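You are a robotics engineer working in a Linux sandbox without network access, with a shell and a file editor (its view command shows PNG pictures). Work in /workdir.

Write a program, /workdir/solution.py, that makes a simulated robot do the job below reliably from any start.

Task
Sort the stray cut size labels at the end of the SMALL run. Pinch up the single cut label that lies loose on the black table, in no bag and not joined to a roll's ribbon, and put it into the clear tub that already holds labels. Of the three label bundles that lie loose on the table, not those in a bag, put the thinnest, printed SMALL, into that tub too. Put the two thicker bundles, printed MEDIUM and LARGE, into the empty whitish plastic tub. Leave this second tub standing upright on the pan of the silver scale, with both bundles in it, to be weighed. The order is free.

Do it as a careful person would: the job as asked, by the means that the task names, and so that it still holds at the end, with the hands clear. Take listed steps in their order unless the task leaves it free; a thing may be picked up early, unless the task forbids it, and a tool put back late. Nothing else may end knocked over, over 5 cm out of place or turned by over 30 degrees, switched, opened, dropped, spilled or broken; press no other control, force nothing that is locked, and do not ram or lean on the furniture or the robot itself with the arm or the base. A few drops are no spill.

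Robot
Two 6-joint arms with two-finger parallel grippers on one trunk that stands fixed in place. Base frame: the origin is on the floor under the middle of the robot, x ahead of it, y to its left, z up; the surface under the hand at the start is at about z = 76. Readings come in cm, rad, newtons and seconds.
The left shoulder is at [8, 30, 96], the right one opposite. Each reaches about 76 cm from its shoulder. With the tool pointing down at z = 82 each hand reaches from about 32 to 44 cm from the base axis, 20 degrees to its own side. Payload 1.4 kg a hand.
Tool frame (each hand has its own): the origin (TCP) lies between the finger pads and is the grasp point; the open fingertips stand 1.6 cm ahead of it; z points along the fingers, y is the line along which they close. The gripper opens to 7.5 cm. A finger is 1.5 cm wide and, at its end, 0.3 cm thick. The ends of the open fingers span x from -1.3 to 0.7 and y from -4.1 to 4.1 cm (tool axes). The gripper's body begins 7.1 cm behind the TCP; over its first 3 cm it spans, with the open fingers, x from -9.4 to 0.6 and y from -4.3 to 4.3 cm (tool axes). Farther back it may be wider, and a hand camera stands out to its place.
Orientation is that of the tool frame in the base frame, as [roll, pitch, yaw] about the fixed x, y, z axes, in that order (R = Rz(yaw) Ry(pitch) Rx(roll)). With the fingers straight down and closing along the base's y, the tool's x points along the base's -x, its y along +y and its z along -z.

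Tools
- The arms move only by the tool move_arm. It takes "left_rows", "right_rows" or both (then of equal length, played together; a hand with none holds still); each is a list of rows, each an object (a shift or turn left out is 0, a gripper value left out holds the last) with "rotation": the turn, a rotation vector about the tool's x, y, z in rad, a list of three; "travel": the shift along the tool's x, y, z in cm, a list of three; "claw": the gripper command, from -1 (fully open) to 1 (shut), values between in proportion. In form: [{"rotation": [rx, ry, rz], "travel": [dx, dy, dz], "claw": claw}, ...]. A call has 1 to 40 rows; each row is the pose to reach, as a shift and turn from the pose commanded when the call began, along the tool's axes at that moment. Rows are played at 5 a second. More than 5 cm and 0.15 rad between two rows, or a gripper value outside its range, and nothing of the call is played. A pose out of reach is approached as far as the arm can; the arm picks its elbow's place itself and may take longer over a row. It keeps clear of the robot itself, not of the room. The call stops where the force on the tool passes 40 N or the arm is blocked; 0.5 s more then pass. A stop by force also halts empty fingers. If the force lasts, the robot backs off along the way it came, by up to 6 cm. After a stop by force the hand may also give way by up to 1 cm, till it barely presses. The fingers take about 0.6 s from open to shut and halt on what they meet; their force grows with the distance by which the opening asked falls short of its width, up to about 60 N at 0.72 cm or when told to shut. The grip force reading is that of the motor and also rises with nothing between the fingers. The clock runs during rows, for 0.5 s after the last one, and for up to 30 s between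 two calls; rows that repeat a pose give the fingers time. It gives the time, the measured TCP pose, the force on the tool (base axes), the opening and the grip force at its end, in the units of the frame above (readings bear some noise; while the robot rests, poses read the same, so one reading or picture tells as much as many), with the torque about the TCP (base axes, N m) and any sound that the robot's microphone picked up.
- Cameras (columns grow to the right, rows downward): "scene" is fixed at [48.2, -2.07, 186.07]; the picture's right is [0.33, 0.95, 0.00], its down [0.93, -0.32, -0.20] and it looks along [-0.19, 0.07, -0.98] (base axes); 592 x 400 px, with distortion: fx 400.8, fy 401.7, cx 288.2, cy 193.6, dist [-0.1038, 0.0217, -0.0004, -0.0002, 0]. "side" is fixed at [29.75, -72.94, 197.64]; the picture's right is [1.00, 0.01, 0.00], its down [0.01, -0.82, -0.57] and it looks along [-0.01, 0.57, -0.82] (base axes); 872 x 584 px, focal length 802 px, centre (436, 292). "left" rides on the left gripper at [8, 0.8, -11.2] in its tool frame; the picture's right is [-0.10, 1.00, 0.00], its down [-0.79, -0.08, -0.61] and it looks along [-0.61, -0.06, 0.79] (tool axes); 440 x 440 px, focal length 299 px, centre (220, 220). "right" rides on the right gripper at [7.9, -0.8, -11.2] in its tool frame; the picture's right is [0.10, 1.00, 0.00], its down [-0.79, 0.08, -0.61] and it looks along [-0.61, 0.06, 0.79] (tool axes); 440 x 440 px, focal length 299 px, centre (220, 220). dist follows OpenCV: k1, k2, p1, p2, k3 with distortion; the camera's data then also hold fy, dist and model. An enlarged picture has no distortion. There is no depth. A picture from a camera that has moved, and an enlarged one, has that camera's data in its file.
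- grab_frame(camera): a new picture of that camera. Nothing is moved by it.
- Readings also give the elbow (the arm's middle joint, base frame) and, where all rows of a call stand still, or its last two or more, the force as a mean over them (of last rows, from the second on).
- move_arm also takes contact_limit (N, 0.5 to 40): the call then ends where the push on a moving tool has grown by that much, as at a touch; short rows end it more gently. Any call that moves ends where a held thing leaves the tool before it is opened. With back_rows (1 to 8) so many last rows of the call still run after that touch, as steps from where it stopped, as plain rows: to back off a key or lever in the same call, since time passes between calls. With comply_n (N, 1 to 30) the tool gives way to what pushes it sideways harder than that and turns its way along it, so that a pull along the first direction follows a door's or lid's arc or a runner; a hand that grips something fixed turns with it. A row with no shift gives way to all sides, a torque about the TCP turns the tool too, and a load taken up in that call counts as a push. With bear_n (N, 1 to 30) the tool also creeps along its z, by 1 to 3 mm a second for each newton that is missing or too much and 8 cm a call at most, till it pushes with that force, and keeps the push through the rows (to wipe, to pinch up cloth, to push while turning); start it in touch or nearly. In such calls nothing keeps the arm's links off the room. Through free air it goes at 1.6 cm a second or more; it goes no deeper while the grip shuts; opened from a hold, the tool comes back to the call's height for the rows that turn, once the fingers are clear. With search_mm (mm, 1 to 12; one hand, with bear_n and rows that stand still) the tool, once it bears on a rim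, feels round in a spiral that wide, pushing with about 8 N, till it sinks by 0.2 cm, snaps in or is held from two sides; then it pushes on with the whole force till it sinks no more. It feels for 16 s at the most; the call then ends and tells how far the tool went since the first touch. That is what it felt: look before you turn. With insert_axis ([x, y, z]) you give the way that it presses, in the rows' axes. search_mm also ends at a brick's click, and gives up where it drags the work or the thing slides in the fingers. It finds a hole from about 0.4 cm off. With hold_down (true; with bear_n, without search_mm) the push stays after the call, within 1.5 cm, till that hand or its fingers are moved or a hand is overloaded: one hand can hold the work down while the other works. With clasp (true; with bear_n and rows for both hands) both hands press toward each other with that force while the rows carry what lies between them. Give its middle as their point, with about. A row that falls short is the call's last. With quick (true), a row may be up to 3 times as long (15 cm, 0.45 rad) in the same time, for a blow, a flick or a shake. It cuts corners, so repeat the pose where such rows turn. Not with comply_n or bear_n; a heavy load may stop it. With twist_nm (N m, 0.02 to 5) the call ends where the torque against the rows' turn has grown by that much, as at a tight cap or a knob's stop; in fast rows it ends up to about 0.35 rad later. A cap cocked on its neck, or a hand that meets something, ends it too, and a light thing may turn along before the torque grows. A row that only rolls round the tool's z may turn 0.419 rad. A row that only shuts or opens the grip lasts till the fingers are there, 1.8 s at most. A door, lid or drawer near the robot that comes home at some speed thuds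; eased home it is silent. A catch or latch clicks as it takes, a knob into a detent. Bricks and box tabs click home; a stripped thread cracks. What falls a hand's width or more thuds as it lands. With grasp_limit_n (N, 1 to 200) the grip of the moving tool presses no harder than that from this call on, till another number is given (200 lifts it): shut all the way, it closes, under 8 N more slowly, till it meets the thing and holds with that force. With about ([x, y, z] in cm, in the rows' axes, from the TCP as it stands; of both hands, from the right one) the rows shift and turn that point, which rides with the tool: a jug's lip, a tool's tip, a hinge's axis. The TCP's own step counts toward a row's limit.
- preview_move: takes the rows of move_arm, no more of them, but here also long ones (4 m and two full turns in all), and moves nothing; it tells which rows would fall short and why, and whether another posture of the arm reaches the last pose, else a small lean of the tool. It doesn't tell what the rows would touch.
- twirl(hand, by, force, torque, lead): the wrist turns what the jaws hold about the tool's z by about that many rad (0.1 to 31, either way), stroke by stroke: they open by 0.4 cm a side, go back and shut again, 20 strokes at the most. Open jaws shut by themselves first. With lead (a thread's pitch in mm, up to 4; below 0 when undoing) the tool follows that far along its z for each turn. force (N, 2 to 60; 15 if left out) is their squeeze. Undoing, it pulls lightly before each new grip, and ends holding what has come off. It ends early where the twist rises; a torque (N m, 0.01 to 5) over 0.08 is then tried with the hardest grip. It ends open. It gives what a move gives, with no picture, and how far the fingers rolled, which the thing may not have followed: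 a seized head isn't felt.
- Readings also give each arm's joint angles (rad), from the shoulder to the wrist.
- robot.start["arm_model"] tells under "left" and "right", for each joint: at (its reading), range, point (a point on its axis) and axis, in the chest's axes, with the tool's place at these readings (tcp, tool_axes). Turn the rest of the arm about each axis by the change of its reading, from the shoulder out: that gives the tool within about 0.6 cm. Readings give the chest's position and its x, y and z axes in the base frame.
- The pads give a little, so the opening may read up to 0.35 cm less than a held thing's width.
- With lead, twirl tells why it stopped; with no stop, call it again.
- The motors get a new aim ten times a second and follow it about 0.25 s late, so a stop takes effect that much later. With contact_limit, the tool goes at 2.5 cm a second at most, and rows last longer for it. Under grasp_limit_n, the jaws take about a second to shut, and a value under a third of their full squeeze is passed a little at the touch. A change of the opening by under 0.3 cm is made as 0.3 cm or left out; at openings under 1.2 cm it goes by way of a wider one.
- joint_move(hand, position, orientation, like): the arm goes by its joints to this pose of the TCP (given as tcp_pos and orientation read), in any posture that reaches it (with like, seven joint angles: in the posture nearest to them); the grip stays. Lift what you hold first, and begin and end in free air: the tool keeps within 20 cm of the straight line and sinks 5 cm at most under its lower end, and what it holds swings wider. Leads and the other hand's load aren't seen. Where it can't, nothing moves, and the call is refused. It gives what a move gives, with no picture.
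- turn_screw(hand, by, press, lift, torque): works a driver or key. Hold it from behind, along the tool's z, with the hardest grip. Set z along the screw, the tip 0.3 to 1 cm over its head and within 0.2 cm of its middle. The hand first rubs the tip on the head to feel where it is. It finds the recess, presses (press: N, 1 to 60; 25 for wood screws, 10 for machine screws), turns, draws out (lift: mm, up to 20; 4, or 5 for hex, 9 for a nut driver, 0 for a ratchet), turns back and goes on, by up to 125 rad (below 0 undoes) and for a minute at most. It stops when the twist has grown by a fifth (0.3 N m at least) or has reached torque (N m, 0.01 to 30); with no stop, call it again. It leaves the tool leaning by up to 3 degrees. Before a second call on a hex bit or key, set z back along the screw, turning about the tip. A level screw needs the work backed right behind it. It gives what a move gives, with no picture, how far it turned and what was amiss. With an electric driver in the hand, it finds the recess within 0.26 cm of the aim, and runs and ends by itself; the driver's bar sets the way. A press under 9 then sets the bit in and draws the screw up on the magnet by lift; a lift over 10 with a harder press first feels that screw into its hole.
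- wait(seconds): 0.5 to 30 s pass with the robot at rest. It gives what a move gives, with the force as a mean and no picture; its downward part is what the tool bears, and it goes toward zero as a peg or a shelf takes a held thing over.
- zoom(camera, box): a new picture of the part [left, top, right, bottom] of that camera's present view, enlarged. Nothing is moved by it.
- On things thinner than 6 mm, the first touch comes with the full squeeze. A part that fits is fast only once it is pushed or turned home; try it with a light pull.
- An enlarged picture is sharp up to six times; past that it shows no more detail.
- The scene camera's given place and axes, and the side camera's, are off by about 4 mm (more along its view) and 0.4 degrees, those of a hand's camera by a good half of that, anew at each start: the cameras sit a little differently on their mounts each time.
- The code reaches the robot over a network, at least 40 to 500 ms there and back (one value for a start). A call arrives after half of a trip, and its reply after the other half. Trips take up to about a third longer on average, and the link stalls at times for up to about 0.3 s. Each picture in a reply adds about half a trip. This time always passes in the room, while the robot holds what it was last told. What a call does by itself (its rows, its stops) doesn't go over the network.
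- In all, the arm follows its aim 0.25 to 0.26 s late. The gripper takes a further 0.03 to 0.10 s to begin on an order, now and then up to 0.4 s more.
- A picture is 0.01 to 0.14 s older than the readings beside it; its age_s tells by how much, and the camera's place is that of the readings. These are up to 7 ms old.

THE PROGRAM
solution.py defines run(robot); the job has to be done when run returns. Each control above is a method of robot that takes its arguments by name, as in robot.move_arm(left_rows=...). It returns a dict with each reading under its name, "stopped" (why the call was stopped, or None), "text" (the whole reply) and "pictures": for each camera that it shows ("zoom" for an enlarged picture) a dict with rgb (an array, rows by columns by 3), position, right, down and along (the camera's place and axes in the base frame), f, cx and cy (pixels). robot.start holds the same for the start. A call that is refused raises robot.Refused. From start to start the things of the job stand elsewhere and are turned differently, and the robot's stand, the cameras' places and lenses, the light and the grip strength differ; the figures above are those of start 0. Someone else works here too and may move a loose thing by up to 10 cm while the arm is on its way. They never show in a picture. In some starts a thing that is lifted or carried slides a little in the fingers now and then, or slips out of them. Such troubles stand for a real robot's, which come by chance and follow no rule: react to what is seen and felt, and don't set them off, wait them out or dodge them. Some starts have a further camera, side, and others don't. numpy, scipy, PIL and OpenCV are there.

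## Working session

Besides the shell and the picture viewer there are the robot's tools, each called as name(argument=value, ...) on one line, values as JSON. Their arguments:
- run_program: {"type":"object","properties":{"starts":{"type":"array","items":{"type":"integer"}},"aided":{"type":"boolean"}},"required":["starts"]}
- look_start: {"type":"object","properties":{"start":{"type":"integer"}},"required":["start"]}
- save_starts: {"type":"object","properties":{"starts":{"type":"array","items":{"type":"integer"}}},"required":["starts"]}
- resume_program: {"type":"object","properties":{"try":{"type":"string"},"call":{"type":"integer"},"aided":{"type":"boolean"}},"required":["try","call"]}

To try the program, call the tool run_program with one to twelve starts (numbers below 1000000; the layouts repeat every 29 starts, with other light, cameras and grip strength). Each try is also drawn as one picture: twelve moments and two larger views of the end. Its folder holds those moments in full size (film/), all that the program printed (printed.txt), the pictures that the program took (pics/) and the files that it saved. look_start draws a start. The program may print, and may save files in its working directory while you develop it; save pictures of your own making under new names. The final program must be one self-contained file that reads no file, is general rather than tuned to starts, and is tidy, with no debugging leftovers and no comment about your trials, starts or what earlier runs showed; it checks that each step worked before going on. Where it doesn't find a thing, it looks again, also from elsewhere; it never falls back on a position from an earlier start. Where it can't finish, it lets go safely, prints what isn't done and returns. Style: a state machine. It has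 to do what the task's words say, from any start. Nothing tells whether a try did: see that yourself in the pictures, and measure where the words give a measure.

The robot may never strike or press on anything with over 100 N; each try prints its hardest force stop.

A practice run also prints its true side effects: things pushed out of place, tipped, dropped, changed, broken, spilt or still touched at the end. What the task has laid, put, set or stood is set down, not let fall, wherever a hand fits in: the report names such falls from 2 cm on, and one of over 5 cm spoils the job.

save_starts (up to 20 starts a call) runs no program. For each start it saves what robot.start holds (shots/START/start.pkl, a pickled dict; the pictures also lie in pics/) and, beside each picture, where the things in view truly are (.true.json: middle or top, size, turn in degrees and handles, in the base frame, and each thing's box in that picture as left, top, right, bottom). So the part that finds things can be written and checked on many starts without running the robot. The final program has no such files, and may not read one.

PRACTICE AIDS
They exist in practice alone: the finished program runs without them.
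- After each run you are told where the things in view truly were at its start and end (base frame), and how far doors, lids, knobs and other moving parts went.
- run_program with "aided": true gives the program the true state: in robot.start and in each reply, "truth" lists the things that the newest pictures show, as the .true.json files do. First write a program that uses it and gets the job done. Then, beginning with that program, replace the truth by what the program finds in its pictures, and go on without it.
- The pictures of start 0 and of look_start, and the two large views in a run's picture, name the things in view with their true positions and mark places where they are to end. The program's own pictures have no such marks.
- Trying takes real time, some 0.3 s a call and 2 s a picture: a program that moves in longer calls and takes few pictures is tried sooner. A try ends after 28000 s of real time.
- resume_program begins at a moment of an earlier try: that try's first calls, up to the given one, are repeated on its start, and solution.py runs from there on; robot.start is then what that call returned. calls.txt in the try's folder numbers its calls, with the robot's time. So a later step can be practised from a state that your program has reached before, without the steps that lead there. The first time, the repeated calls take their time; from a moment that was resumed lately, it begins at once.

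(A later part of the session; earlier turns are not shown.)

run_program(starts=[108,109,110,111,112,113,114,115,116,117])

```text
start 108: the program ran to its end; ended at 328 s after 210 calls; force stops 0; side effects: none; picture: runs/027_start108/film.png
truly, at the start (base frame, cm): single cut label middle [32.5, -20.0, 76.0], its own corners [[31.4, -16.9, 76.0], [29.2, -19.6, 76.0], [33.6, -23.1, 76.1], [35.8, -20.3, 76.0]], 100% lying open; label tub middle [52.3, -19.2, 81.9], turned -90.0 degrees; bundle of 100 SMALL labels middle [32.9, 12.7, 76.8], turned 124.0 degrees; bundle of 150 MEDIUM labels middle [32.4, 28.4, 77.2], turned 16.0 degrees; spare tub middle [47.0, 22.0, 81.9], turned -90.0 degrees; bundle of 200 LARGE labels middle [39.6, 34.2, 77.6], turned -118.0 degrees; kitchen scale pan top [64.0, 26.8, 77.8], turned 0.0 degrees; fourth label of the ribbon middle [43.1, -25.7, 80.9], its own corners [[41.0, -23.7, 80.1], [40.5, -27.2, 80.1], [45.3, -27.8, 80.3], [45.8, -24.3, 80.3]], 99% lying open; label roll middle [43.1, -25.7, 78.7], turned -97.0 degrees; third label of the ribbon middle [45.2, -26.0, 77.8], its own corners [[45.8, -24.3, 80.3], [45.4, -27.8, 80.3], [43.2, -27.5, 76.0], [43.7, -24.1, 76.0]], 54% lying open; care label middle [38.1, -34.8, 76.7], its own corners [[35.1, -33.4, 76.6], [35.4, -36.8, 76.6], [41.0, -36.2, 76.4], [40.6, -32.7, 76.3]], 100% lying open; care label middle [41.2, -33.0, 76.2], its own corners [[44.5, -33.6, 76.0], [43.3, -30.4, 76.1], [38.0, -32.2, 76.1], [39.2, -35.5, 76.2]], 100% lying open; size label middle [41.1, -34.8, 76.5], its own corners [[38.0, -33.4, 77.1], [38.4, -36.9, 76.8], [44.1, -36.2, 76.5], [43.7, -32.7, 76.6]], 100% lying open; brand label middle [44.5, -34.2, 76.9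], its own corners [[42.5, -36.9, 76.8], [45.9, -37.1, 77.0], [46.3, -31.5, 76.5], [42.8, -31.3, 76.3]], 100% lying open; brand label middle [44.2, -33.8, 76.7], its own corners [[43.4, -30.5, 76.3], [41.0, -33.0, 76.4], [44.9, -37.0, 76.8], [47.4, -34.5, 77.0]], 100% lying open; second label of the ribbon middle [40.6, -25.4, 76.0], its own corners [[43.6, -24.1, 76.0], [43.2, -27.5, 76.0], [37.6, -26.8, 76.0], [38.1, -23.4, 76.0]], 100% lying open
truly, at the end (base frame, cm): single cut label middle [52.4, -20.2, 76.9], its own corners [[53.2, -17.1, 76.8], [50.0, -18.1, 76.7], [51.5, -23.1, 77.3], [54.8, -22.1, 77.5]], 100% lying open; label tub middle [52.3, -19.2, 81.9], turned -90.0 degrees; bundle of 100 SMALL labels middle [53.2, -19.2, 77.5], turned 105.0 degrees; bundle of 150 MEDIUM labels middle [63.1, 25.8, 79.4], turned -118.0 degrees; spare tub middle [64.5, 25.8, 83.7], turned -109.0 degrees; bundle of 200 LARGE labels middle [63.4, 24.7, 82.2], turned -131.0 degrees; kitchen scale pan top [64.0, 26.8, 77.8], turned 0.0 degrees; concrete weight middle [43.2, 61.1, 78.6], turned -90.0 degrees; brand label middle [38.9, -37.9, 76.1], its own corners [[38.4, -34.6, 76.0], [35.7, -36.9, 76.1], [39.4, -41.1, 76.1], [42.0, -38.9, 76.1]], 100% lying open; care label middle [41.8, -42.0, 76.2], its own corners [[42.6, -45.2, 76.3], [45.1, -42.7, 76.3], [41.1, -38.7, 76.0], [38.6, -41.2, 76.1]], 100% lying open; care label middle [38.1, -34.8, 76.7], its own corners [[35.1, -33.4, 76.6], [35.4, -36.8, 76.6], [41.0, -36.2, 76.4], [40.6, -32.7, 76.3]], 100% lying open; size label middle [40.0, -36.7, 76.8], its own corners [[39.2, -39.8, 76.7], [42.5, -38.7, 76.4], [40.8, -33.4, 77.2], [37.5, -34.5, 77.4]], 100% lying open; size label middle [38.0, -34.9, 76.3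], its own corners [[34.8, -34.2, 76.7], [35.9, -37.5, 76.5], [41.3, -35.6, 76.3], [40.1, -32.3, 76.2]], 100% lying open; care label middle [40.3, -37.3, 76.2], its own corners [[38.2, -34.7, 76.2], [37.0, -38.0, 76.2], [42.3, -39.9, 76.2], [43.5, -36.6, 76.2]], 100% lying open; care label middle [43.9, -43.2, 76.2], its own corners [[46.5, -45.2, 76.0], [46.9, -41.8, 76.1], [41.3, -41.0, 76.0], [40.9, -44.6, 76.2]], 100% lying open; care label middle [42.6, -38.6, 76.4], its own corners [[45.4, -40.3, 76.4], [45.3, -36.8, 76.6], [39.7, -37.0, 76.3], [39.8, -40.5, 76.1]], 100% lying open
truly, parts that move: kitchen scale tare button slides from 0 (shut) to 2 (open) mm: -0 at the start, -0 to -0 on the way, -0 at the end; top thread box lid turns from 0 (shut) to 150 (open) degrees: -0 at the start, -0 to -0 on the way, -0 at the end; middle thread box lid turns from 0 (shut) to 150 (open) degrees: -0 at the start, -0 to -0 on the way, -0 at the end
Done.

start 109: the program ran to its end; ended at 262 s after 182 calls; force stops 0; side effects: none; picture: runs/027_start109/film.png
truly, at the start (base frame, cm): single cut label middle [32.5, -25.0, 76.0], its own corners [[31.4, -21.9, 76.0], [29.2, -24.6, 76.0], [33.6, -28.1, 76.1], [35.8, -25.3, 76.0]], 100% lying open; label tub middle [52.3, -24.2, 81.9], turned -90.0 degrees; bundle of 100 SMALL labels middle [34.2, 13.6, 76.8], turned -117.0 degrees; bundle of 150 MEDIUM labels middle [33.5, 23.6, 77.2], turned 63.0 degrees; spare tub middle [47.0, 17.0, 81.9], turned -90.0 degrees; bundle of 200 LARGE labels middle [39.1, 31.2, 77.6], turned 83.0 degrees; kitchen scale pan top [64.0, 21.8, 77.8], turned 0.0 degrees; fourth label of the ribbon middle [43.1, -30.7, 80.9], its own corners [[41.0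, -28.7, 80.1], [40.5, -32.2, 80.1], [45.3, -32.8, 80.3], [45.8, -29.3, 80.3]], 99% lying open; label roll middle [43.1, -30.7, 78.7], turned -97.0 degrees; third label of the ribbon middle [45.2, -31.0, 77.8], its own corners [[45.8, -29.3, 80.3], [45.4, -32.8, 80.3], [43.2, -32.5, 76.0], [43.7, -29.1, 76.0]], 54% lying open; second label of the ribbon middle [40.6, -30.4, 76.0], its own corners [[43.6, -29.1, 76.0], [43.2, -32.5, 76.0], [37.6, -31.8, 76.0], [38.1, -28.4, 76.0]], 100% lying open; end label of the ribbon middle [35.0, -29.7, 76.0], its own corners [[38.0, -28.4, 76.0], [37.6, -31.8, 76.0], [32.0, -31.1, 76.0], [32.4, -27.7, 76.0]], 100% lying open; care label middle [41.2, -38.0, 76.2], its own corners [[44.5, -38.6, 76.0], [43.3, -35.4, 76.1], [38.0, -37.2, 76.1], [39.2, -40.5, 76.2]], 100% lying open; brand label middle [45.1, -36.6, 76.1], its own corners [[48.3, -37.3, 76.1], [47.2, -34.0, 76.1], [41.8, -35.8, 76.2], [43.0, -39.1, 76.2]], 100% lying open; care label middle [38.1, -39.8, 76.7], its own corners [[35.1, -38.4, 76.6], [35.4, -41.8, 76.6], [41.0, -41.2, 76.4], [40.6, -37.7, 76.3]], 100% lying open; brand label middle [44.2, -38.8, 76.7], its own corners [[43.4, -35.5, 76.3], [41.0, -38.0, 76.4], [44.9, -42.0, 76.8], [47.4, -39.5, 77.0]], 100% lying open
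truly, at the end (base frame, cm): single cut label middle [53.0, -23.7, 76.8], its own corners [[54.9, -23.0, 76.9], [51.7, -21.6, 76.8], [51.1, -25.6, 76.6], [54.6, -25.6, 76.7]], 86% lying open; label tub middle [52.4, -24.2, 81.9], turned -91.0 degrees; bundle of 100 SMALL labels middle [51.6, -24.4, 77.5], turned -77.0 degrees; bundle of 150 MEDIUM labels middle [64.2, 23.1, 82.6], turned 87.0 degrees; spare tub middle [64.7, 22.4, 83.7], turned -82.0 degrees; bundle of 200 LARGE labels middle [63.7, 22.9, 79.8], turned 86.0 degrees; kitchen scale pan top [64.0, 21.8, 77.8], turned 0.0 degrees; concrete weight middle [43.2, 56.1, 78.6], turned -90.0 degrees; brand label middle [38.9, -42.9, 76.1], its own corners [[38.4, -39.6, 76.0], [35.7, -41.9, 76.1], [39.4, -46.1, 76.1], [42.0, -43.9, 76.1]], 100% lying open; care label middle [38.1, -39.8, 76.7], its own corners [[35.1, -38.4, 76.6], [35.4, -41.8, 76.6], [41.0, -41.2, 76.4], [40.6, -37.7, 76.3]], 100% lying open; size label middle [38.0, -39.9, 76.3], its own corners [[34.8, -39.2, 76.7], [35.9, -42.5, 76.5], [41.3, -40.6, 76.3], [40.1, -37.3, 76.2]], 100% lying open; size label middle [40.0, -41.7, 76.8], its own corners [[39.2, -44.8, 76.7], [42.5, -43.7, 76.4], [40.8, -38.4, 77.2], [37.5, -39.5, 77.4]], 100% lying open; care label middle [41.8, -47.0, 76.2], its own corners [[42.6, -50.2, 76.3], [45.1, -47.7, 76.3], [41.1, -43.7, 76.0], [38.6, -46.2, 76.1]], 100% lying open; care label middle [40.3, -42.3, 76.2], its own corners [[38.2, -39.7, 76.2], [37.0, -43.0, 76.2], [42.3, -44.9, 76.2], [43.5, -41.6, 76.2]], 100% lying open; care label middle [43.9, -48.2, 76.2], its own corners [[46.5, -50.2, 76.0], [46.9, -46.8, 76.1], [41.3, -46.0, 76.0], [40.9, -49.6, 76.2]], 100% lying open; care label middle [42.6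, -43.6, 76.4], its own corners [[45.4, -45.3, 76.4], [45.3, -41.8, 76.6], [39.7, -42.0, 76.3], [39.8, -45.5, 76.1]], 100% lying open
truly, parts that move: kitchen scale tare button slides from 0 (shut) to 2 (open) mm: -0 at the start, -0 to -0 on the way, -0 at the end; top thread box lid turns from 0 (shut) to 150 (open) degrees: -0 at the start, -0 to -0 on the way, -0 at the end
Done.

start 110: the program ran to its end; ended at 284 s after 173 calls; force stops 0; side effects: none; picture: runs/027_start110/film.png
truly, at the start (base frame, cm): single cut label middle [32.5, -20.0, 76.0], its own corners [[31.4, -16.9, 76.0], [29.2, -19.6, 76.0], [33.6, -23.1, 76.1], [35.8, -20.3, 76.0]], 100% lying open; label tub middle [52.3, -19.2, 81.9], turned -90.0 degrees; bundle of 100 SMALL labels middle [33.7, 12.1, 76.8], turned -133.0 degrees; bundle of 150 MEDIUM labels middle [33.5, 20.2, 77.2], turned 161.0 degrees; spare tub middle [47.0, 22.0, 81.9], turned -90.0 degrees; bundle of 200 LARGE labels middle [31.9, 32.9, 77.6], turned 50.0 degrees; kitchen scale pan top [64.0, 26.8, 77.8], turned 0.0 degrees; fourth label of the ribbon middle [43.1, -25.7, 80.9], its own corners [[41.0, -23.7, 80.1], [40.5, -27.2, 80.1], [45.3, -27.8, 80.3], [45.8, -24.3, 80.3]], 99% lying open; label roll middle [43.1, -25.7, 78.7], turned -97.0 degrees; third label of the ribbon middle [45.2, -26.0, 77.8], its own corners [[45.8, -24.3, 80.3], [45.4, -27.8, 80.3], [43.2, -27.5, 76.0], [43.7, -24.1, 76.0]], 54% lying open; care label middle [38.1, -34.8, 76.7], its own corners [[35.1, -33.4, 76.6], [35.4, -36.8, 76.6], [41.0, -36.2, 76.4], [40.6, -32.7, 76.3]], 100% lying open; care label middle [41.2, -33.0, 76.2], its own corners [[44.5, -33.6, 76.0], [43.3, -30.4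, 76.1], [38.0, -32.2, 76.1], [39.2, -35.5, 76.2]], 100% lying open; size label middle [41.1, -34.8, 76.5], its own corners [[38.0, -33.4, 77.1], [38.4, -36.9, 76.8], [44.1, -36.2, 76.5], [43.7, -32.7, 76.6]], 100% lying open; brand label middle [44.5, -34.2, 76.9], its own corners [[42.5, -36.9, 76.8], [45.9, -37.1, 77.0], [46.3, -31.5, 76.5], [42.8, -31.3, 76.3]], 100% lying open; brand label middle [44.2, -33.8, 76.7], its own corners [[43.4, -30.5, 76.3], [41.0, -33.0, 76.4], [44.9, -37.0, 76.8], [47.4, -34.5, 77.0]], 100% lying open; brand label middle [39.3, -34.7, 76.1], its own corners [[38.5, -37.9, 76.1], [41.8, -36.9, 76.0], [40.2, -31.5, 76.1], [36.9, -32.5, 76.1]], 100% lying open
truly, at the end (base frame, cm): single cut label middle [53.0, -19.8, 76.9], its own corners [[54.0, -16.7, 76.9], [50.7, -17.5, 76.7], [51.9, -22.7, 77.0], [55.2, -21.9, 77.4]], 100% lying open; label tub middle [52.3, -19.2, 81.9], turned -90.0 degrees; bundle of 100 SMALL labels middle [51.5, -19.5, 77.5], turned 106.0 degrees; bundle of 150 MEDIUM labels middle [63.7, 26.0, 82.6], turned -111.0 degrees; spare tub middle [64.6, 26.0, 83.7], turned -96.0 degrees; bundle of 200 LARGE labels middle [63.7, 26.1, 79.8], turned 69.0 degrees; kitchen scale pan top [64.0, 26.8, 77.8], turned 0.0 degrees; concrete weight middle [43.2, 61.1, 78.6], turned -90.0 degrees; brand label middle [38.9, -37.9, 76.1], its own corners [[38.4, -34.6, 76.0], [35.7, -36.9, 76.1], [39.4, -41.1, 76.1], [42.0, -38.9, 76.1]], 100% lying open; care label middle [41.8, -42.0, 76.2], its own corners [[42.6, -45.2, 76.3], [45.1, -42.7, 76.3], [41.1, -38.7, 76.0], [38.6, -41.2, 76.1]], 100% lying open; care label middle [38.1, -34.8, 76.7], its own corners [[35.1, -33.4, 76.6], [35.4, -36.8, 76.6], [41.0,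 -36.2, 76.4], [40.6, -32.7, 76.3]], 100% lying open; size label middle [40.0, -36.7, 76.8], its own corners [[39.2, -39.8, 76.7], [42.5, -38.7, 76.4], [40.8, -33.4, 77.2], [37.5, -34.5, 77.4]], 100% lying open; care label middle [43.9, -43.2, 76.2], its own corners [[46.5, -45.2, 76.0], [46.9, -41.8, 76.1], [41.3, -41.0, 76.0], [40.9, -44.6, 76.2]], 100% lying open; care label middle [42.6, -38.6, 76.4], its own corners [[45.4, -40.3, 76.4], [45.3, -36.8, 76.6], [39.7, -37.0, 76.3], [39.8, -40.5, 76.1]], 100% lying open; care label middle [44.1, -40.0, 76.4], its own corners [[41.8, -42.4, 76.5], [45.2, -43.1, 76.5], [46.4, -37.6, 76.6], [43.0, -36.9, 76.4]], 100% lying open; size label middle [41.1, -34.8, 76.5], its own corners [[38.0, -33.4, 77.1], [38.4, -36.9, 76.8], [44.1, -36.2, 76.5], [43.7, -32.7, 76.6]], 100% lying open
truly, parts that move: kitchen scale tare button slides from 0 (shut) to 2 (open) mm: -0 at the start, -0 to -0 on the way, -0 at the end; top thread box lid turns from 0 (shut) to 150 (open) degrees: -0 at the start, -0 to -0 on the way, -0 at the end
Done.

start 111: the program ran to its end; ended at 261 s after 175 calls; force stops 0; side effects: none; picture: runs/027_start111/film.png
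truly, at the start (base frame, cm): single cut label middle [32.5, -20.0, 76.0], its own corners [[31.4, -16.9, 76.0], [29.2, -19.6, 76.0], [33.6, -23.1, 76.1], [35.8, -20.3, 76.0]], 100% lying open; label tub middle [52.3, -19.2, 81.9], turned -90.0 degrees; bundle of 100 SMALL labels middle [33.2, 11.7, 76.8], turned -19.0 degrees; bundle of 150 MEDIUM labels middle [32.6, 19.5, 77.2], turned 138.0 degrees; spare tub middle [47.0, 22.0, 81.9], turned -90.0 degrees; bundle of 200 LARGE labels middle [37.6, 36.2, 77.6], turned 47.0 degrees; kitchen scale pan top [64.0, 26.8, 77.8], turned 0.0 degrees; fourth label of the ribbon middle [43.1, -25.7, 80.9], its own corners [[41.0, -23.7, 80.1], [40.5, -27.2, 80.1], [45.3, -27.8, 80.3], [45.8, -24.3, 80.3]], 99% lying open; label roll middle [43.1, -25.7, 78.7], turned -97.0 degrees; care label middle [38.1, -34.8, 76.7], its own corners [[35.1, -33.4, 76.6], [35.4, -36.8, 76.6], [41.0, -36.2, 76.4], [40.6, -32.7, 76.3]], 100% lying open; care label middle [41.2, -33.0, 76.2], its own corners [[44.5, -33.6, 76.0], [43.3, -30.4, 76.1], [38.0, -32.2, 76.1], [39.2, -35.5, 76.2]], 100% lying open; third label of the ribbon middle [45.2, -26.0, 77.8], its own corners [[45.8, -24.3, 80.3], [45.4, -27.8, 80.3], [43.2, -27.5, 76.0], [43.7, -24.1, 76.0]], 54% lying open; size label middle [41.1, -34.8, 76.5], its own corners [[38.0, -33.4, 77.1], [38.4, -36.9, 76.8], [44.1, -36.2, 76.5], [43.7, -32.7, 76.6]], 100% lying open; brand label middle [44.5, -34.2, 76.9], its own corners [[42.5, -36.9, 76.8], [45.9, -37.1, 77.0], [46.3, -31.5, 76.5], [42.8, -31.3, 76.3]], 100% lying open; brand label middle [44.2, -33.8, 76.7], its own corners [[43.4, -30.5, 76.3], [41.0, -33.0, 76.4], [44.9, -37.0, 76.8], [47.4, -34.5, 77.0]], 100% lying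 open; brand label middle [39.3, -34.7, 76.1], its own corners [[38.5, -37.9, 76.1], [41.8, -36.9, 76.0], [40.2, -31.5, 76.1], [36.9, -32.5, 76.1]], 100% lying open
truly, at the end (base frame, cm): single cut label middle [52.5, -20.0, 76.8], its own corners [[54.1, -17.3, 76.8], [50.7, -17.5, 76.7], [50.9, -22.2, 77.1], [54.3, -22.3, 77.4]], 100% lying open; label tub middle [52.1, -19.1, 81.9], turned -90.0 degrees; bundle of 100 SMALL labels middle [52.3, -18.8, 77.5], turned -82.0 degrees; bundle of 150 MEDIUM labels middle [63.9, 25.9, 82.6], turned -112.0 degrees; spare tub middle [64.3, 25.9, 83.7], turned -95.0 degrees; bundle of 200 LARGE labels middle [63.4, 26.1, 79.8], turned 69.0 degrees; kitchen scale pan top [64.0, 26.8, 77.8], turned 0.0 degrees; concrete weight middle [43.2, 61.1, 78.6], turned -90.0 degrees; brand label middle [38.9, -37.9, 76.1], its own corners [[38.4, -34.6, 76.0], [35.7, -36.9, 76.1], [39.4, -41.1, 76.1], [42.0, -38.9, 76.1]], 100% lying open; care label middle [41.8, -42.0, 76.2], its own corners [[42.6, -45.2, 76.3], [45.1, -42.7, 76.3], [41.1, -38.7, 76.0], [38.6, -41.2, 76.1]], 100% lying open; care label middle [38.1, -34.8, 76.7], its own corners [[35.1, -33.4, 76.6], [35.4, -36.8, 76.6], [41.0, -36.2, 76.4], [40.6, -32.7, 76.3]], 100% lying open; size label middle [40.0, -36.7, 76.8], its own corners [[39.2, -39.8, 76.7], [42.5, -38.7, 76.4], [40.8, -33.4, 77.2], [37.5, -34.5, 77.4]], 100% lying open; size label middle [38.0, -34.9, 76.3], its own corners [[34.8, -34.2, 76.7], [35.9, -37.5, 76.5], [41.3, -35.6, 76.3], [40.1, -32.3, 76.2]], 100% lying open; care label middle [40.3, -37.3, 76.2], its own corners [[38.2, -34.7, 76.2], [37.0, -38.0, 76.2], [42.3, -39.9, 76.2], [43.5, -36.6, 76.2]], 100% lying open; care label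 middle [43.9, -43.2, 76.2], its own corners [[46.5, -45.2, 76.0], [46.9, -41.8, 76.1], [41.3, -41.0, 76.0], [40.9, -44.6, 76.2]], 100% lying open; care label middle [42.6, -38.6, 76.4], its own corners [[45.4, -40.3, 76.4], [45.3, -36.8, 76.6], [39.7, -37.0, 76.3], [39.8, -40.5, 76.1]], 100% lying open
truly, parts that move: kitchen scale tare button slides from 0 (shut) to 2 (open) mm: -0 at the start, -0 to -0 on the way, -0 at the end; top thread box lid turns from 0 (shut) to 150 (open) degrees: -0 at the start, -0 to -0 on the way, -0 at the end
Done.

start 112: the program ran to its end; ended at 311 s after 217 calls; force stops 1, the hardest at 40 N; side effects: none; picture: runs/027_start112/film.png
truly, at the start (base frame, cm): single cut label middle [27.5, -20.0, 76.0], its own corners [[26.4, -16.9, 76.0], [24.2, -19.6, 76.0], [28.6, -23.1, 76.1], [30.8, -20.3, 76.0]], 100% lying open; label tub middle [47.3, -19.2, 81.9], turned -90.0 degrees; bundle of 100 SMALL labels middle [27.5, 12.1, 76.8], turned 30.0 degrees; bundle of 150 MEDIUM labels middle [29.2, 21.8, 77.2], turned -98.0 degrees; spare tub middle [42.0, 22.0, 81.9], turned -90.0 degrees; bundle of 200 LARGE labels middle [34.5, 38.6, 77.6], turned -25.0 degrees; kitchen scale pan top [59.0, 26.8, 77.8], turned 0.0 degrees; fourth label of the ribbon middle [38.1, -25.7, 80.9], its own corners [[36.0, -23.7, 80.1], [35.5, -27.2, 80.1], [40.3, -27.8, 80.3], [40.8, -24.3, 80.3]], 99% lying open; label roll middle [38.1, -25.7, 78.7], turned -97.0 degrees; third label of the ribbon middle [40.2, -26.0, 77.8], its own corners [[40.8, -24.3, 80.3], [40.4, -27.8, 80.3], [38.2, -27.5, 76.0], [38.7, -24.1, 76.0]], 54% lying open; brand label middle [39.5, -34.2, 76.9], its own corners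 [[37.5, -36.9, 76.8], [40.9, -37.1, 77.0], [41.3, -31.5, 76.5], [37.8, -31.3, 76.3]], 100% lying open; brand label middle [39.2, -33.8, 76.7], its own corners [[38.4, -30.5, 76.3], [36.0, -33.0, 76.4], [39.9, -37.0, 76.8], [42.4, -34.5, 77.0]], 100% lying open; care label middle [42.6, -32.3, 76.5], its own corners [[43.7, -35.4, 76.8], [45.9, -32.6, 76.5], [41.5, -29.2, 76.4], [39.3, -31.8, 76.2]], 100% lying open; size label middle [41.2, -32.9, 76.4], its own corners [[42.0, -29.7, 76.3], [38.7, -30.8, 76.1], [40.3, -36.1, 76.4], [43.7, -35.0, 76.7]], 100% lying open; brand label middle [40.1, -31.6, 76.1], its own corners [[43.3, -32.3, 76.1], [42.2, -29.0, 76.1], [36.8, -30.8, 76.2], [38.0, -34.1, 76.2]], 100% lying open; brand label middle [42.7, -34.8, 77.1], its own corners [[39.7, -33.6, 77.2], [40.3, -37.1, 77.1], [45.8, -36.0, 76.6], [45.2, -32.6, 76.9]], 100% lying open
truly, at the end (base frame, cm): single cut label middle [47.4, -18.7, 77.0], its own corners [[49.1, -18.8, 77.0], [45.8, -18.1, 76.8], [45.6, -18.6, 77.0], [48.3, -20.6, 76.7]], 45% lying open; label tub middle [47.1, -19.4, 81.9], turned -90.0 degrees; bundle of 100 SMALL labels middle [46.4, -20.6, 77.5], turned -84.0 degrees; bundle of 150 MEDIUM labels middle [59.9, 26.1, 82.6], turned 166.0 degrees; spare tub middle [59.4, 26.2, 83.7], turned -93.0 degrees; bundle of 200 LARGE labels middle [58.7, 26.3, 79.8], turned -107.0 degrees; kitchen scale pan top [59.0, 26.8, 77.8], turned 0.0 degrees; concrete weight middle [38.2, 61.1, 78.6], turned -90.0 degrees; care label middle [36.8, -42.0, 76.2], its own corners [[37.6, -45.2, 76.3], [40.1, -42.7, 76.3], [36.1, -38.7, 76.0], [33.6, -41.2, 76.1]], 100% lying open; brand label middle [33.9, -37.9, 76.1], its own corners [[33.4, -34.6,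 76.0], [30.7, -36.9, 76.1], [34.4, -41.1, 76.1], [37.0, -38.9, 76.1]], 100% lying open; care label middle [38.9, -43.2, 76.2], its own corners [[41.5, -45.2, 76.0], [41.9, -41.8, 76.1], [36.3, -41.0, 76.0], [35.9, -44.6, 76.2]], 100% lying open; size label middle [35.0, -36.7, 76.8], its own corners [[34.2, -39.8, 76.7], [37.5, -38.7, 76.4], [35.8, -33.4, 77.2], [32.5, -34.5, 77.4]], 100% lying open; care label middle [33.1, -34.8, 76.7], its own corners [[30.1, -33.4, 76.6], [30.4, -36.8, 76.6], [36.0, -36.2, 76.4], [35.6, -32.7, 76.3]], 100% lying open; care label middle [35.3, -37.3, 76.2], its own corners [[33.2, -34.7, 76.2], [32.0, -38.0, 76.2], [37.3, -39.9, 76.2], [38.5, -36.6, 76.2]], 100% lying open; size label middle [33.0, -34.9, 76.3], its own corners [[29.8, -34.2, 76.7], [30.9, -37.5, 76.5], [36.3, -35.6, 76.3], [35.1, -32.3, 76.2]], 100% lying open; care label middle [37.6, -38.6, 76.4], its own corners [[40.4, -40.3, 76.4], [40.3, -36.8, 76.6], [34.7, -37.0, 76.3], [34.8, -40.5, 76.1]], 100% lying open
truly, parts that move: kitchen scale tare button slides from 0 (shut) to 2 (open) mm: -0 at the start, -0 to -0 on the way, -0 at the end; top thread box lid turns from 0 (shut) to 150 (open) degrees: -0 at the start, -0 to -0 on the way, -0 at the end; middle thread box lid turns from 0 (shut) to 150 (open) degrees: -0 at the start, -0 to -0 on the way, -0 at the end
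Done.

start 113: the program ran to its end; ended at 318 s after 209 calls; force stops 0; side effects: none; picture: runs/027_start113/film.png
truly, at the start (base frame, cm): single cut label middle [27.5, -25.0, 76.0], its own corners [[26.4, -21.9, 76.0], [24.2, -24.6, 76.0], [28.6, -28.1, 76.1], [30.8, -25.3, 76.0]], 100% lying open; label tub middle [47.3, -24.2, 81.9], turned -90.0 degrees; bundle of 100 SMALL labels middle [28.7, 8.0, 76.8], turned -115.0 degrees; bundle of 150 MEDIUM labels middle [28.8, 16.0, 77.2], turned 65.0 degrees; spare tub middle [42.0, 17.0, 81.9], turned -90.0 degrees; bundle of 200 LARGE labels middle [27.3, 27.5, 77.6], turned 134.0 degrees; kitchen scale pan top [59.0, 21.8, 77.8], turned 0.0 degrees; fourth label of the ribbon middle [38.1, -30.7, 80.9], its own corners [[36.0, -28.7, 80.1], [35.5, -32.2, 80.1], [40.3, -32.8, 80.3], [40.8, -29.3, 80.3]], 99% lying open; label roll middle [38.1, -30.7, 78.7], turned -97.0 degrees; end label of the ribbon middle [30.0, -29.7, 76.0], its own corners [[33.0, -28.4, 76.0], [32.6, -31.8, 76.0], [27.0, -31.1, 76.0], [27.4, -27.7, 76.0]], 100% lying open; second label of the ribbon middle [35.6, -30.4, 76.0], its own corners [[38.6, -29.1, 76.0], [38.2, -32.5, 76.0], [32.6, -31.8, 76.0], [33.1, -28.4, 76.0]], 100% lying open; third label of the ribbon middle [40.2, -31.0, 77.8], its own corners [[40.8, -29.3, 80.3], [40.4, -32.8, 80.3], [38.2, -32.5, 76.0], [38.7, -29.1, 76.0]], 54% lying open; care label middle [33.1, -39.8, 76.7], its own corners [[30.1, -38.4, 76.6], [30.4, -41.8, 76.6], [36.0, -41.2, 76.4], [35.6, -37.7, 76.3]], 100% lying open; care label middle [36.2, -38.0, 76.2], its own corners [[39.5, -38.6, 76.0], [38.3, -35.4, 76.1], [33.0, -37.2, 76.1], [34.2, -40.5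, 76.2]], 100% lying open; size label middle [33.0, -39.9, 76.3], its own corners [[29.8, -39.2, 76.7], [30.9, -42.5, 76.5], [36.3, -40.6, 76.3], [35.1, -37.3, 76.2]], 100% lying open; brand label middle [34.3, -39.7, 76.1], its own corners [[33.5, -42.9, 76.1], [36.8, -41.9, 76.0], [35.2, -36.5, 76.1], [31.9, -37.5, 76.1]], 100% lying open
truly, at the end (base frame, cm): single cut label middle [48.1, -24.7, 76.8], its own corners [[49.5, -21.9, 76.9], [46.1, -22.3, 76.7], [46.7, -27.3, 77.0], [50.0, -27.0, 77.4]], 100% lying open; label tub middle [47.6, -24.2, 81.9], turned -91.0 degrees; bundle of 100 SMALL labels middle [47.1, -24.2, 77.5], turned 96.0 degrees; bundle of 150 MEDIUM labels middle [60.3, 18.9, 82.6], turned 132.0 degrees; spare tub middle [59.6, 21.1, 83.7], turned -105.0 degrees; bundle of 200 LARGE labels middle [59.3, 20.7, 79.8], turned 46.0 degrees; kitchen scale pan top [59.0, 21.8, 77.8], turned 0.0 degrees; concrete weight middle [38.2, 56.1, 78.6], turned -90.0 degrees; brand label middle [33.9, -42.9, 76.1], its own corners [[33.4, -39.6, 76.0], [30.7, -41.9, 76.1], [34.4, -46.1, 76.1], [37.0, -43.9, 76.1]], 100% lying open; care label middle [36.8, -47.0, 76.2], its own corners [[37.6, -50.2, 76.3], [40.1, -47.7, 76.3], [36.1, -43.7, 76.0], [33.6, -46.2, 76.1]], 100% lying open; care label middle [33.1, -39.8, 76.7], its own corners [[30.1, -38.4, 76.6], [30.4, -41.8, 76.6], [36.0, -41.2, 76.4], [35.6, -37.7, 76.3]], 100% lying open; size label middle [35.0, -41.7, 76.8], its own corners [[34.2, -44.8, 76.7], [37.5, -43.7, 76.4], [35.8, -38.4, 77.2], [32.5, -39.5, 77.4]], 100% lying open; size label middle [33.0, -39.9, 76.3], its own corners [[29.8, -39.2, 76.7], [30.9, -42.5, 76.5], [36.3, -40.6, 76.3], [35.1, -37.3, 76.2]], 100% lying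 open; care label middle [35.3, -42.3, 76.2], its own corners [[33.2, -39.7, 76.2], [32.0, -43.0, 76.2], [37.3, -44.9, 76.2], [38.5, -41.6, 76.2]], 100% lying open; care label middle [38.9, -48.2, 76.2], its own corners [[41.5, -50.2, 76.0], [41.9, -46.8, 76.1], [36.3, -46.0, 76.0], [35.9, -49.6, 76.2]], 100% lying open; care label middle [37.6, -43.6, 76.4], its own corners [[40.4, -45.3, 76.4], [40.3, -41.8, 76.6], [34.7, -42.0, 76.3], [34.8, -45.5, 76.1]], 100% lying open
truly, parts that move: kitchen scale tare button slides from 0 (shut) to 2 (open) mm: -0 at the start, -0 to -0 on the way, -0 at the end; top thread box lid turns from 0 (shut) to 150 (open) degrees: -0 at the start, -0 to -0 on the way, -0 at the end
MEDIUM: the item is not where it was
Done.

start 114: the program ran to its end; ended at 314 s after 231 calls; force stops 1, the hardest at 40 N; side effects: none; picture: runs/027_start114/film.png
truly, at the start (base frame, cm): single cut label middle [27.5, -20.0, 76.0], its own corners [[26.4, -16.9, 76.0], [24.2, -19.6, 76.0], [28.6, -23.1, 76.1], [30.8, -20.3, 76.0]], 100% lying open; label tub middle [47.3, -19.2, 81.9], turned -90.0 degrees; bundle of 100 SMALL labels middle [26.1, 12.7, 76.8], turned -165.0 degrees; bundle of 150 MEDIUM labels middle [29.9, 19.1, 77.2], turned -94.0 degrees; spare tub middle [42.0, 22.0, 81.9], turned -90.0 degrees; bundle of 200 LARGE labels middle [26.3, 27.7, 77.6], turned -78.0 degrees; kitchen scale pan top [59.0, 26.8, 77.8], turned 0.0 degrees; fourth label of the ribbon middle [38.1, -25.7, 80.9], its own corners [[36.0, -23.7, 80.1], [35.5, -27.2, 80.1], [40.3, -27.8, 80.3], [40.8, -24.3, 80.3]], 99% lying open; label roll middle [38.1, -25.7, 78.7], turned -97.0 degrees; third label of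 the ribbon middle [40.2, -26.0, 77.8], its own corners [[40.8, -24.3, 80.3], [40.4, -27.8, 80.3], [38.2, -27.5, 76.0], [38.7, -24.1, 76.0]], 54% lying open; brand label middle [39.5, -34.2, 76.9], its own corners [[37.5, -36.9, 76.8], [40.9, -37.1, 77.0], [41.3, -31.5, 76.5], [37.8, -31.3, 76.3]], 100% lying open; brand label middle [39.2, -33.8, 76.7], its own corners [[38.4, -30.5, 76.3], [36.0, -33.0, 76.4], [39.9, -37.0, 76.8], [42.4, -34.5, 77.0]], 100% lying open; care label middle [42.6, -32.3, 76.5], its own corners [[43.7, -35.4, 76.8], [45.9, -32.6, 76.5], [41.5, -29.2, 76.4], [39.3, -31.8, 76.2]], 100% lying open; size label middle [41.2, -32.9, 76.4], its own corners [[42.0, -29.7, 76.3], [38.7, -30.8, 76.1], [40.3, -36.1, 76.4], [43.7, -35.0, 76.7]], 100% lying open; brand label middle [40.1, -31.6, 76.1], its own corners [[43.3, -32.3, 76.1], [42.2, -29.0, 76.1], [36.8, -30.8, 76.2], [38.0, -34.1, 76.2]], 100% lying open; brand label middle [42.7, -34.8, 77.1], its own corners [[39.7, -33.6, 77.2], [40.3, -37.1, 77.1], [45.8, -36.0, 76.6], [45.2, -32.6, 76.9]], 100% lying open
truly, at the end (base frame, cm): single cut label middle [47.8, -19.9, 76.9], its own corners [[48.8, -16.9, 76.8], [45.5, -17.8, 76.7], [46.8, -22.9, 77.5], [50.2, -22.0, 77.5]], 100% lying open; label tub middle [47.4, -19.2, 81.9], turned -90.0 degrees; bundle of 100 SMALL labels middle [48.2, -19.1, 77.5], turned 102.0 degrees; bundle of 150 MEDIUM labels middle [59.7, 26.4, 82.6], turned 167.0 degrees; spare tub middle [59.8, 26.6, 83.7], turned -97.0 degrees; bundle of 200 LARGE labels middle [59.1, 26.7, 79.8], turned -108.0 degrees; kitchen scale pan top [59.0, 26.8, 77.8], turned 0.0 degrees; concrete weight middle [38.2, 61.1, 78.6], turned -90.0 degrees; care label middle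 [36.8, -42.0, 76.2], its own corners [[37.6, -45.2, 76.3], [40.1, -42.7, 76.3], [36.1, -38.7, 76.0], [33.6, -41.2, 76.1]], 100% lying open; brand label middle [33.9, -37.9, 76.1], its own corners [[33.4, -34.6, 76.0], [30.7, -36.9, 76.1], [34.4, -41.1, 76.1], [37.0, -38.9, 76.1]], 100% lying open; care label middle [38.9, -43.2, 76.2], its own corners [[41.5, -45.2, 76.0], [41.9, -41.8, 76.1], [36.3, -41.0, 76.0], [35.9, -44.6, 76.2]], 100% lying open; size label middle [35.0, -36.7, 76.8], its own corners [[34.2, -39.8, 76.7], [37.5, -38.7, 76.4], [35.8, -33.4, 77.2], [32.5, -34.5, 77.4]], 100% lying open; care label middle [33.1, -34.8, 76.7], its own corners [[30.1, -33.4, 76.6], [30.4, -36.8, 76.6], [36.0, -36.2, 76.4], [35.6, -32.7, 76.3]], 100% lying open; care label middle [35.3, -37.3, 76.2], its own corners [[33.2, -34.7, 76.2], [32.0, -38.0, 76.2], [37.3, -39.9, 76.2], [38.5, -36.6, 76.2]], 100% lying open; size label middle [33.0, -34.9, 76.3], its own corners [[29.8, -34.2, 76.7], [30.9, -37.5, 76.5], [36.3, -35.6, 76.3], [35.1, -32.3, 76.2]], 100% lying open; care label middle [37.6, -38.6, 76.4], its own corners [[40.4, -40.3, 76.4], [40.3, -36.8, 76.6], [34.7, -37.0, 76.3], [34.8, -40.5, 76.1]], 100% lying open
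truly, parts that move: kitchen scale tare button slides from 0 (shut) to 2 (open) mm: -0 at the start, -0 to -0 on the way, -0 at the end; top thread box lid turns from 0 (shut) to 150 (open) degrees: -0 at the start, -0 to -0 on the way, -0 at the end; middle thread box lid turns from 0 (shut) to 150 (open) degrees: -0 at the start, -0 to -0 on the way, -0 at the end
MEDIUM: the item is not where it was
Done.

start 115: the program ran to its end; ended at 235 s after 168 calls; force stops 0; side effects: none; picture: runs/027_start115/film.png
truly, at the start (base frame, cm): single cut label middle [32.5, -25.0, 76.0], its own corners [[31.4, -21.9, 76.0], [29.2, -24.6, 76.0], [33.6, -28.1, 76.1], [35.8, -25.3, 76.0]], 100% lying open; label tub middle [52.3, -24.2, 81.9], turned -90.0 degrees; bundle of 100 SMALL labels middle [31.7, 8.1, 76.8], turned -77.0 degrees; bundle of 150 MEDIUM labels middle [34.3, 18.7, 77.2], turned -114.0 degrees; spare tub middle [47.0, 17.0, 81.9], turned -90.0 degrees; bundle of 200 LARGE labels middle [34.3, 29.5, 77.6], turned -82.0 degrees; kitchen scale pan top [64.0, 21.8, 77.8], turned 0.0 degrees; fourth label of the ribbon middle [43.1, -30.7, 80.9], its own corners [[41.0, -28.7, 80.1], [40.5, -32.2, 80.1], [45.3, -32.8, 80.3], [45.8, -29.3, 80.3]], 99% lying open; label roll middle [43.1, -30.7, 78.7], turned -97.0 degrees; third label of the ribbon middle [45.2, -31.0, 77.8], its own corners [[45.8, -29.3, 80.3], [45.4, -32.8, 80.3], [43.2, -32.5, 76.0], [43.7, -29.1, 76.0]], 54% lying open; second label of the ribbon middle [40.6, -30.4, 76.0], its own corners [[43.6, -29.1, 76.0], [43.2, -32.5, 76.0], [37.6, -31.8, 76.0], [38.1, -28.4, 76.0]], 100% lying open; end label of the ribbon middle [35.0, -29.7, 76.0],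 its own corners [[38.0, -28.4, 76.0], [37.6, -31.8, 76.0], [32.0, -31.1, 76.0], [32.4, -27.7, 76.0]], 100% lying open; care label middle [41.2, -38.0, 76.2], its own corners [[44.5, -38.6, 76.0], [43.3, -35.4, 76.1], [38.0, -37.2, 76.1], [39.2, -40.5, 76.2]], 100% lying open; brand label middle [45.1, -36.6, 76.1], its own corners [[48.3, -37.3, 76.1], [47.2, -34.0, 76.1], [41.8, -35.8, 76.2], [43.0, -39.1, 76.2]], 100% lying open; brand label middle [44.2, -38.8, 76.7], its own corners [[43.4, -35.5, 76.3], [41.0, -38.0, 76.4], [44.9, -42.0, 76.8], [47.4, -39.5, 77.0]], 100% lying open; care label middle [38.1, -39.8, 76.7], its own corners [[35.1, -38.4, 76.6], [35.4, -41.8, 76.6], [41.0, -41.2, 76.4], [40.6, -37.7, 76.3]], 100% lying open
truly, at the end (base frame, cm): single cut label middle [52.6, -25.7, 76.8], its own corners [[54.1, -23.0, 76.8], [50.7, -23.3, 76.7], [51.0, -27.8, 77.2], [54.4, -27.9, 77.5]], 100% lying open; label tub middle [52.5, -24.2, 81.9], turned -91.0 degrees; bundle of 100 SMALL labels middle [53.5, -24.3, 77.5], turned -84.0 degrees; bundle of 150 MEDIUM labels middle [64.1, 21.2, 82.6], turned -29.0 degrees; spare tub middle [64.1, 21.0, 83.7], turned -95.0 degrees; bundle of 200 LARGE labels middle [63.3, 21.4, 79.8], turned -115.0 degrees; kitchen scale pan top [64.0, 21.8, 77.8], turned 0.0 degrees; concrete weight middle [43.2, 56.1, 78.6], turned -90.0 degrees; brand label middle [38.9, -42.9, 76.1], its own corners [[38.4, -39.6, 76.0], [35.7, -41.9, 76.1], [39.4, -46.1, 76.1], [42.0, -43.9, 76.1]], 100% lying open; care label middle [38.1, -39.8, 76.7], its own corners [[35.1, -38.4, 76.6], [35.4, -41.8, 76.6], [41.0, -41.2, 76.4], [40.6, -37.7, 76.3]], 100% lying open; size label middle [38.0, -39.9, 76.3], its own corners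 [[34.8, -39.2, 76.7], [35.9, -42.5, 76.5], [41.3, -40.6, 76.3], [40.1, -37.3, 76.2]], 100% lying open; size label middle [40.0, -41.7, 76.8], its own corners [[39.2, -44.8, 76.7], [42.5, -43.7, 76.4], [40.8, -38.4, 77.2], [37.5, -39.5, 77.4]], 100% lying open; care label middle [41.8, -47.0, 76.2], its own corners [[42.6, -50.2, 76.3], [45.1, -47.7, 76.3], [41.1, -43.7, 76.0], [38.6, -46.2, 76.1]], 100% lying open; care label middle [40.3, -42.3, 76.2], its own corners [[38.2, -39.7, 76.2], [37.0, -43.0, 76.2], [42.3, -44.9, 76.2], [43.5, -41.6, 76.2]], 100% lying open; care label middle [42.6, -43.6, 76.4], its own corners [[45.4, -45.3, 76.4], [45.3, -41.8, 76.6], [39.7, -42.0, 76.3], [39.8, -45.5, 76.1]], 100% lying open; care label middle [43.9, -48.2, 76.2], its own corners [[46.5, -50.2, 76.0], [46.9, -46.8, 76.1], [41.3, -46.0, 76.0], [40.9, -49.6, 76.2]], 100% lying open
truly, parts that move: kitchen scale tare button slides from 0 (shut) to 2 (open) mm: -0 at the start, -0 to -0 on the way, -0 at the end
Done.

start 116: the program ran to its end; ended at 578 s after 333 calls; force stops 0; side effects: none; picture: runs/027_start116/film.png
truly, at the start (base frame, cm): single cut label middle [27.5, -25.0, 76.0], its own corners [[26.4, -21.9, 76.0], [24.2, -24.6, 76.0], [28.6, -28.1, 76.1], [30.8, -25.3, 76.0]], 100% lying open; label tub middle [47.3, -24.2, 81.9], turned -90.0 degrees; bundle of 100 SMALL labels middle [28.1, 8.4, 76.8], turned 79.0 degrees; bundle of 150 MEDIUM labels middle [26.4, 24.4, 77.2], turned 43.0 degrees; spare tub middle [40.1, 14.6, 81.9], turned 90.0 degrees; bundle of 200 LARGE labels middle [36.2, 30.1, 77.6], turned -140.0 degrees; kitchen scale pan top [59.0, 21.8, 77.8], turned 0.0 degrees; fourth label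 of the ribbon middle [38.1, -30.7, 80.9], its own corners [[36.0, -28.7, 80.1], [35.5, -32.2, 80.1], [40.3, -32.8, 80.3], [40.8, -29.3, 80.3]], 99% lying open; label roll middle [38.1, -30.7, 78.7], turned -97.0 degrees; end label of the ribbon middle [30.0, -29.7, 76.0], its own corners [[33.0, -28.4, 76.0], [32.6, -31.8, 76.0], [27.0, -31.1, 76.0], [27.4, -27.7, 76.0]], 100% lying open; second label of the ribbon middle [35.6, -30.4, 76.0], its own corners [[38.6, -29.1, 76.0], [38.2, -32.5, 76.0], [32.6, -31.8, 76.0], [33.1, -28.4, 76.0]], 100% lying open; third label of the ribbon middle [40.2, -31.0, 77.8], its own corners [[40.8, -29.3, 80.3], [40.4, -32.8, 80.3], [38.2, -32.5, 76.0], [38.7, -29.1, 76.0]], 54% lying open; care label middle [33.1, -39.8, 76.7], its own corners [[30.1, -38.4, 76.6], [30.4, -41.8, 76.6], [36.0, -41.2, 76.4], [35.6, -37.7, 76.3]], 100% lying open; care label middle [36.2, -38.0, 76.2], its own corners [[39.5, -38.6, 76.0], [38.3, -35.4, 76.1], [33.0, -37.2, 76.1], [34.2, -40.5, 76.2]], 100% lying open; size label middle [33.0, -39.9, 76.3], its own corners [[29.8, -39.2, 76.7], [30.9, -42.5, 76.5], [36.3, -40.6, 76.3], [35.1, -37.3, 76.2]], 100% lying open; brand label middle [34.3, -39.7, 76.1], its own corners [[33.5, -42.9, 76.1], [36.8, -41.9, 76.0], [35.2, -36.5, 76.1], [31.9, -37.5, 76.1]], 100% lying open
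truly, at the end (base frame, cm): single cut label middle [27.3, -25.7, 76.7], its own corners [[25.6, -23.5, 77.0], [24.7, -25.2, 76.6], [28.0, -28.4, 77.0], [30.1, -25.7, 77.0]], 91% lying open; label tub middle [47.0, -24.6, 81.9], turned -90.0 degrees; bundle of 100 SMALL labels middle [46.4, -25.5, 77.4], turned -84.0 degrees; bundle of 150 MEDIUM labels middle [58.5, 20.9, 82.6], turned 58.0 degrees; spare tub middle [59.1, 20.9, 83.7], turned 84.0 degrees; bundle of 200 LARGE labels middle [59.7, 20.2, 79.8], turned -123.0 degrees; kitchen scale pan top [59.0, 21.8, 77.8], turned 0.0 degrees; brand label middle [33.9, -42.9, 76.1], its own corners [[33.4, -39.6, 76.0], [30.7, -41.9, 76.1], [34.4, -46.1, 76.1], [37.0, -43.9, 76.1]], 100% lying open; concrete weight middle [38.2, 56.1, 78.6], turned -90.0 degrees; care label middle [36.8, -47.0, 76.2], its own corners [[37.6, -50.2, 76.3], [40.1, -47.7, 76.3], [36.1, -43.7, 76.0], [33.6, -46.2, 76.1]], 100% lying open; care label middle [33.1, -39.8, 76.7], its own corners [[30.1, -38.4, 76.6], [30.4, -41.8, 76.6], [36.0, -41.2, 76.4], [35.6, -37.7, 76.3]], 100% lying open; size label middle [35.0, -41.7, 76.8], its own corners [[34.2, -44.8, 76.7], [37.5, -43.7, 76.4], [35.8, -38.4, 77.2], [32.5, -39.5, 77.4]], 100% lying open; size label middle [33.0, -39.9, 76.3], its own corners [[29.8, -39.2, 76.7], [30.9, -42.5, 76.5], [36.3, -40.6, 76.3], [35.1, -37.3, 76.2]], 100% lying open; care label middle [35.3, -42.3, 76.2], its own corners [[33.2, -39.7, 76.2], [32.0, -43.0, 76.2], [37.3, -44.9, 76.2], [38.5, -41.6, 76.2]], 100% lying open; care label middle [38.9, -48.2, 76.2], its own corners [[41.5, -50.2, 76.0], [41.9, -46.8, 76.1], [36.3, -46.0, 76.0], [35.9, -49.6, 76.2]], 100% lying open; brand label middle [34.3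, -39.7, 76.1], its own corners [[33.5, -42.9, 76.1], [36.8, -41.9, 76.0], [35.2, -36.5, 76.1], [31.9, -37.5, 76.1]], 100% lying open
truly, parts that move: kitchen scale tare button slides from 0 (shut) to 2 (open) mm: -0 at the start, -0 to -0 on the way, -0 at the end; top thread box lid turns from 0 (shut) to 150 (open) degrees: -0 at the start, -0 to -0 on the way, -0 at the end
SMALL: the grip missed it
SMALL: the SMALL cannot be found
SMALL: the SMALL cannot be found
label: the label cannot be found
label: the label cannot be found
label: the label cannot be found
Not done: the SMALL is not at the label tub.
Not done: the label is not at the label tub.

start 117: the program ran to its end; ended at 280 s after 176 calls; force stops 0; side effects: none; picture: runs/027_start117/film.png
truly, at the start (base frame, cm): single cut label middle [32.5, -25.0, 76.0], its own corners [[31.4, -21.9, 76.0], [29.2, -24.6, 76.0], [33.6, -28.1, 76.1], [35.8, -25.3, 76.0]], 100% lying open; label tub middle [52.3, -24.2, 81.9], turned -90.0 degrees; bundle of 100 SMALL labels middle [31.2, 7.1, 76.8], turned 136.0 degrees; bundle of 150 MEDIUM labels middle [31.9, 15.5, 77.2], turned 23.0 degrees; spare tub middle [47.0, 17.0, 81.9], turned -90.0 degrees; bundle of 200 LARGE labels middle [39.9, 29.5, 77.6], turned 87.0 degrees; kitchen scale pan top [64.0, 21.8, 77.8], turned 0.0 degrees; fourth label of the ribbon middle [43.1, -30.7, 80.9], its own corners [[41.0, -28.7, 80.1], [40.5, -32.2, 80.1], [45.3, -32.8, 80.3], [45.8, -29.3, 80.3]], 99% lying open; label roll middle [43.1, -30.7, 78.7], turned -97.0 degrees; third label of the ribbon middle [45.2, -31.0, 77.8], its own corners [[45.8, -29.3, 80.3], [45.4, -32.8, 80.3], [43.2, -32.5, 76.0], [43.7, -29.1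, 76.0]], 54% lying open; second label of the ribbon middle [40.6, -30.4, 76.0], its own corners [[43.6, -29.1, 76.0], [43.2, -32.5, 76.0], [37.6, -31.8, 76.0], [38.1, -28.4, 76.0]], 100% lying open; end label of the ribbon middle [35.0, -29.7, 76.0], its own corners [[38.0, -28.4, 76.0], [37.6, -31.8, 76.0], [32.0, -31.1, 76.0], [32.4, -27.7, 76.0]], 100% lying open; care label middle [41.2, -38.0, 76.2], its own corners [[44.5, -38.6, 76.0], [43.3, -35.4, 76.1], [38.0, -37.2, 76.1], [39.2, -40.5, 76.2]], 100% lying open; brand label middle [45.1, -36.6, 76.1], its own corners [[48.3, -37.3, 76.1], [47.2, -34.0, 76.1], [41.8, -35.8, 76.2], [43.0, -39.1, 76.2]], 100% lying open; care label middle [38.1, -39.8, 76.7], its own corners [[35.1, -38.4, 76.6], [35.4, -41.8, 76.6], [41.0, -41.2, 76.4], [40.6, -37.7, 76.3]], 100% lying open; brand label middle [44.2, -38.8, 76.7], its own corners [[43.4, -35.5, 76.3], [41.0, -38.0, 76.4], [44.9, -42.0, 76.8], [47.4, -39.5, 77.0]], 100% lying open
truly, at the end (base frame, cm): single cut label middle [53.4, -24.7, 76.7], its own corners [[54.7, -21.7, 76.9], [51.2, -22.2, 76.7], [52.0, -27.7, 76.5], [55.5, -27.2, 76.8]], 100% lying open; label tub middle [52.9, -24.2, 81.9], turned -91.0 degrees; bundle of 100 SMALL labels middle [52.1, -24.5, 77.5], turned 98.0 degrees; bundle of 150 MEDIUM labels middle [62.6, 21.9, 79.4], turned 71.0 degrees; spare tub middle [63.9, 21.6, 83.7], turned -94.0 degrees; bundle of 200 LARGE labels middle [63.0, 21.6, 82.2], turned 71.0 degrees; kitchen scale pan top [64.0, 21.8, 77.8], turned 0.0 degrees; concrete weight middle [43.2, 56.1, 78.6], turned -90.0 degrees; brand label middle [38.9, -42.9, 76.1], its own corners [[38.4, -39.6, 76.0], [35.7, -41.9, 76.1], [39.4, -46.1, 76.1], [42.0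, -43.9, 76.1]], 100% lying open; care label middle [38.1, -39.8, 76.7], its own corners [[35.1, -38.4, 76.6], [35.4, -41.8, 76.6], [41.0, -41.2, 76.4], [40.6, -37.7, 76.3]], 100% lying open; size label middle [38.0, -39.9, 76.3], its own corners [[34.8, -39.2, 76.7], [35.9, -42.5, 76.5], [41.3, -40.6, 76.3], [40.1, -37.3, 76.2]], 100% lying open; size label middle [40.0, -41.7, 76.8], its own corners [[39.2, -44.8, 76.7], [42.5, -43.7, 76.4], [40.8, -38.4, 77.2], [37.5, -39.5, 77.4]], 100% lying open; care label middle [41.8, -47.0, 76.2], its own corners [[42.6, -50.2, 76.3], [45.1, -47.7, 76.3], [41.1, -43.7, 76.0], [38.6, -46.2, 76.1]], 100% lying open; care label middle [40.3, -42.3, 76.2], its own corners [[38.2, -39.7, 76.2], [37.0, -43.0, 76.2], [42.3, -44.9, 76.2], [43.5, -41.6, 76.2]], 100% lying open; care label middle [43.9, -48.2, 76.2], its own corners [[46.5, -50.2, 76.0], [46.9, -46.8, 76.1], [41.3, -46.0, 76.0], [40.9, -49.6, 76.2]], 100% lying open; care label middle [42.6, -43.6, 76.4], its own corners [[45.4, -45.3, 76.4], [45.3, -41.8, 76.6], [39.7, -42.0, 76.3], [39.8, -45.5, 76.1]], 100% lying open
truly, parts that move: kitchen scale tare button slides from 0 (shut) to 2 (open) mm: -0 at the start, -0 to -0 on the way, -0 at the end; top thread box lid turns from 0 (shut) to 150 (open) degrees: -0 at the start, -0 to -0 on the way, -0 at the end
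Done.
```

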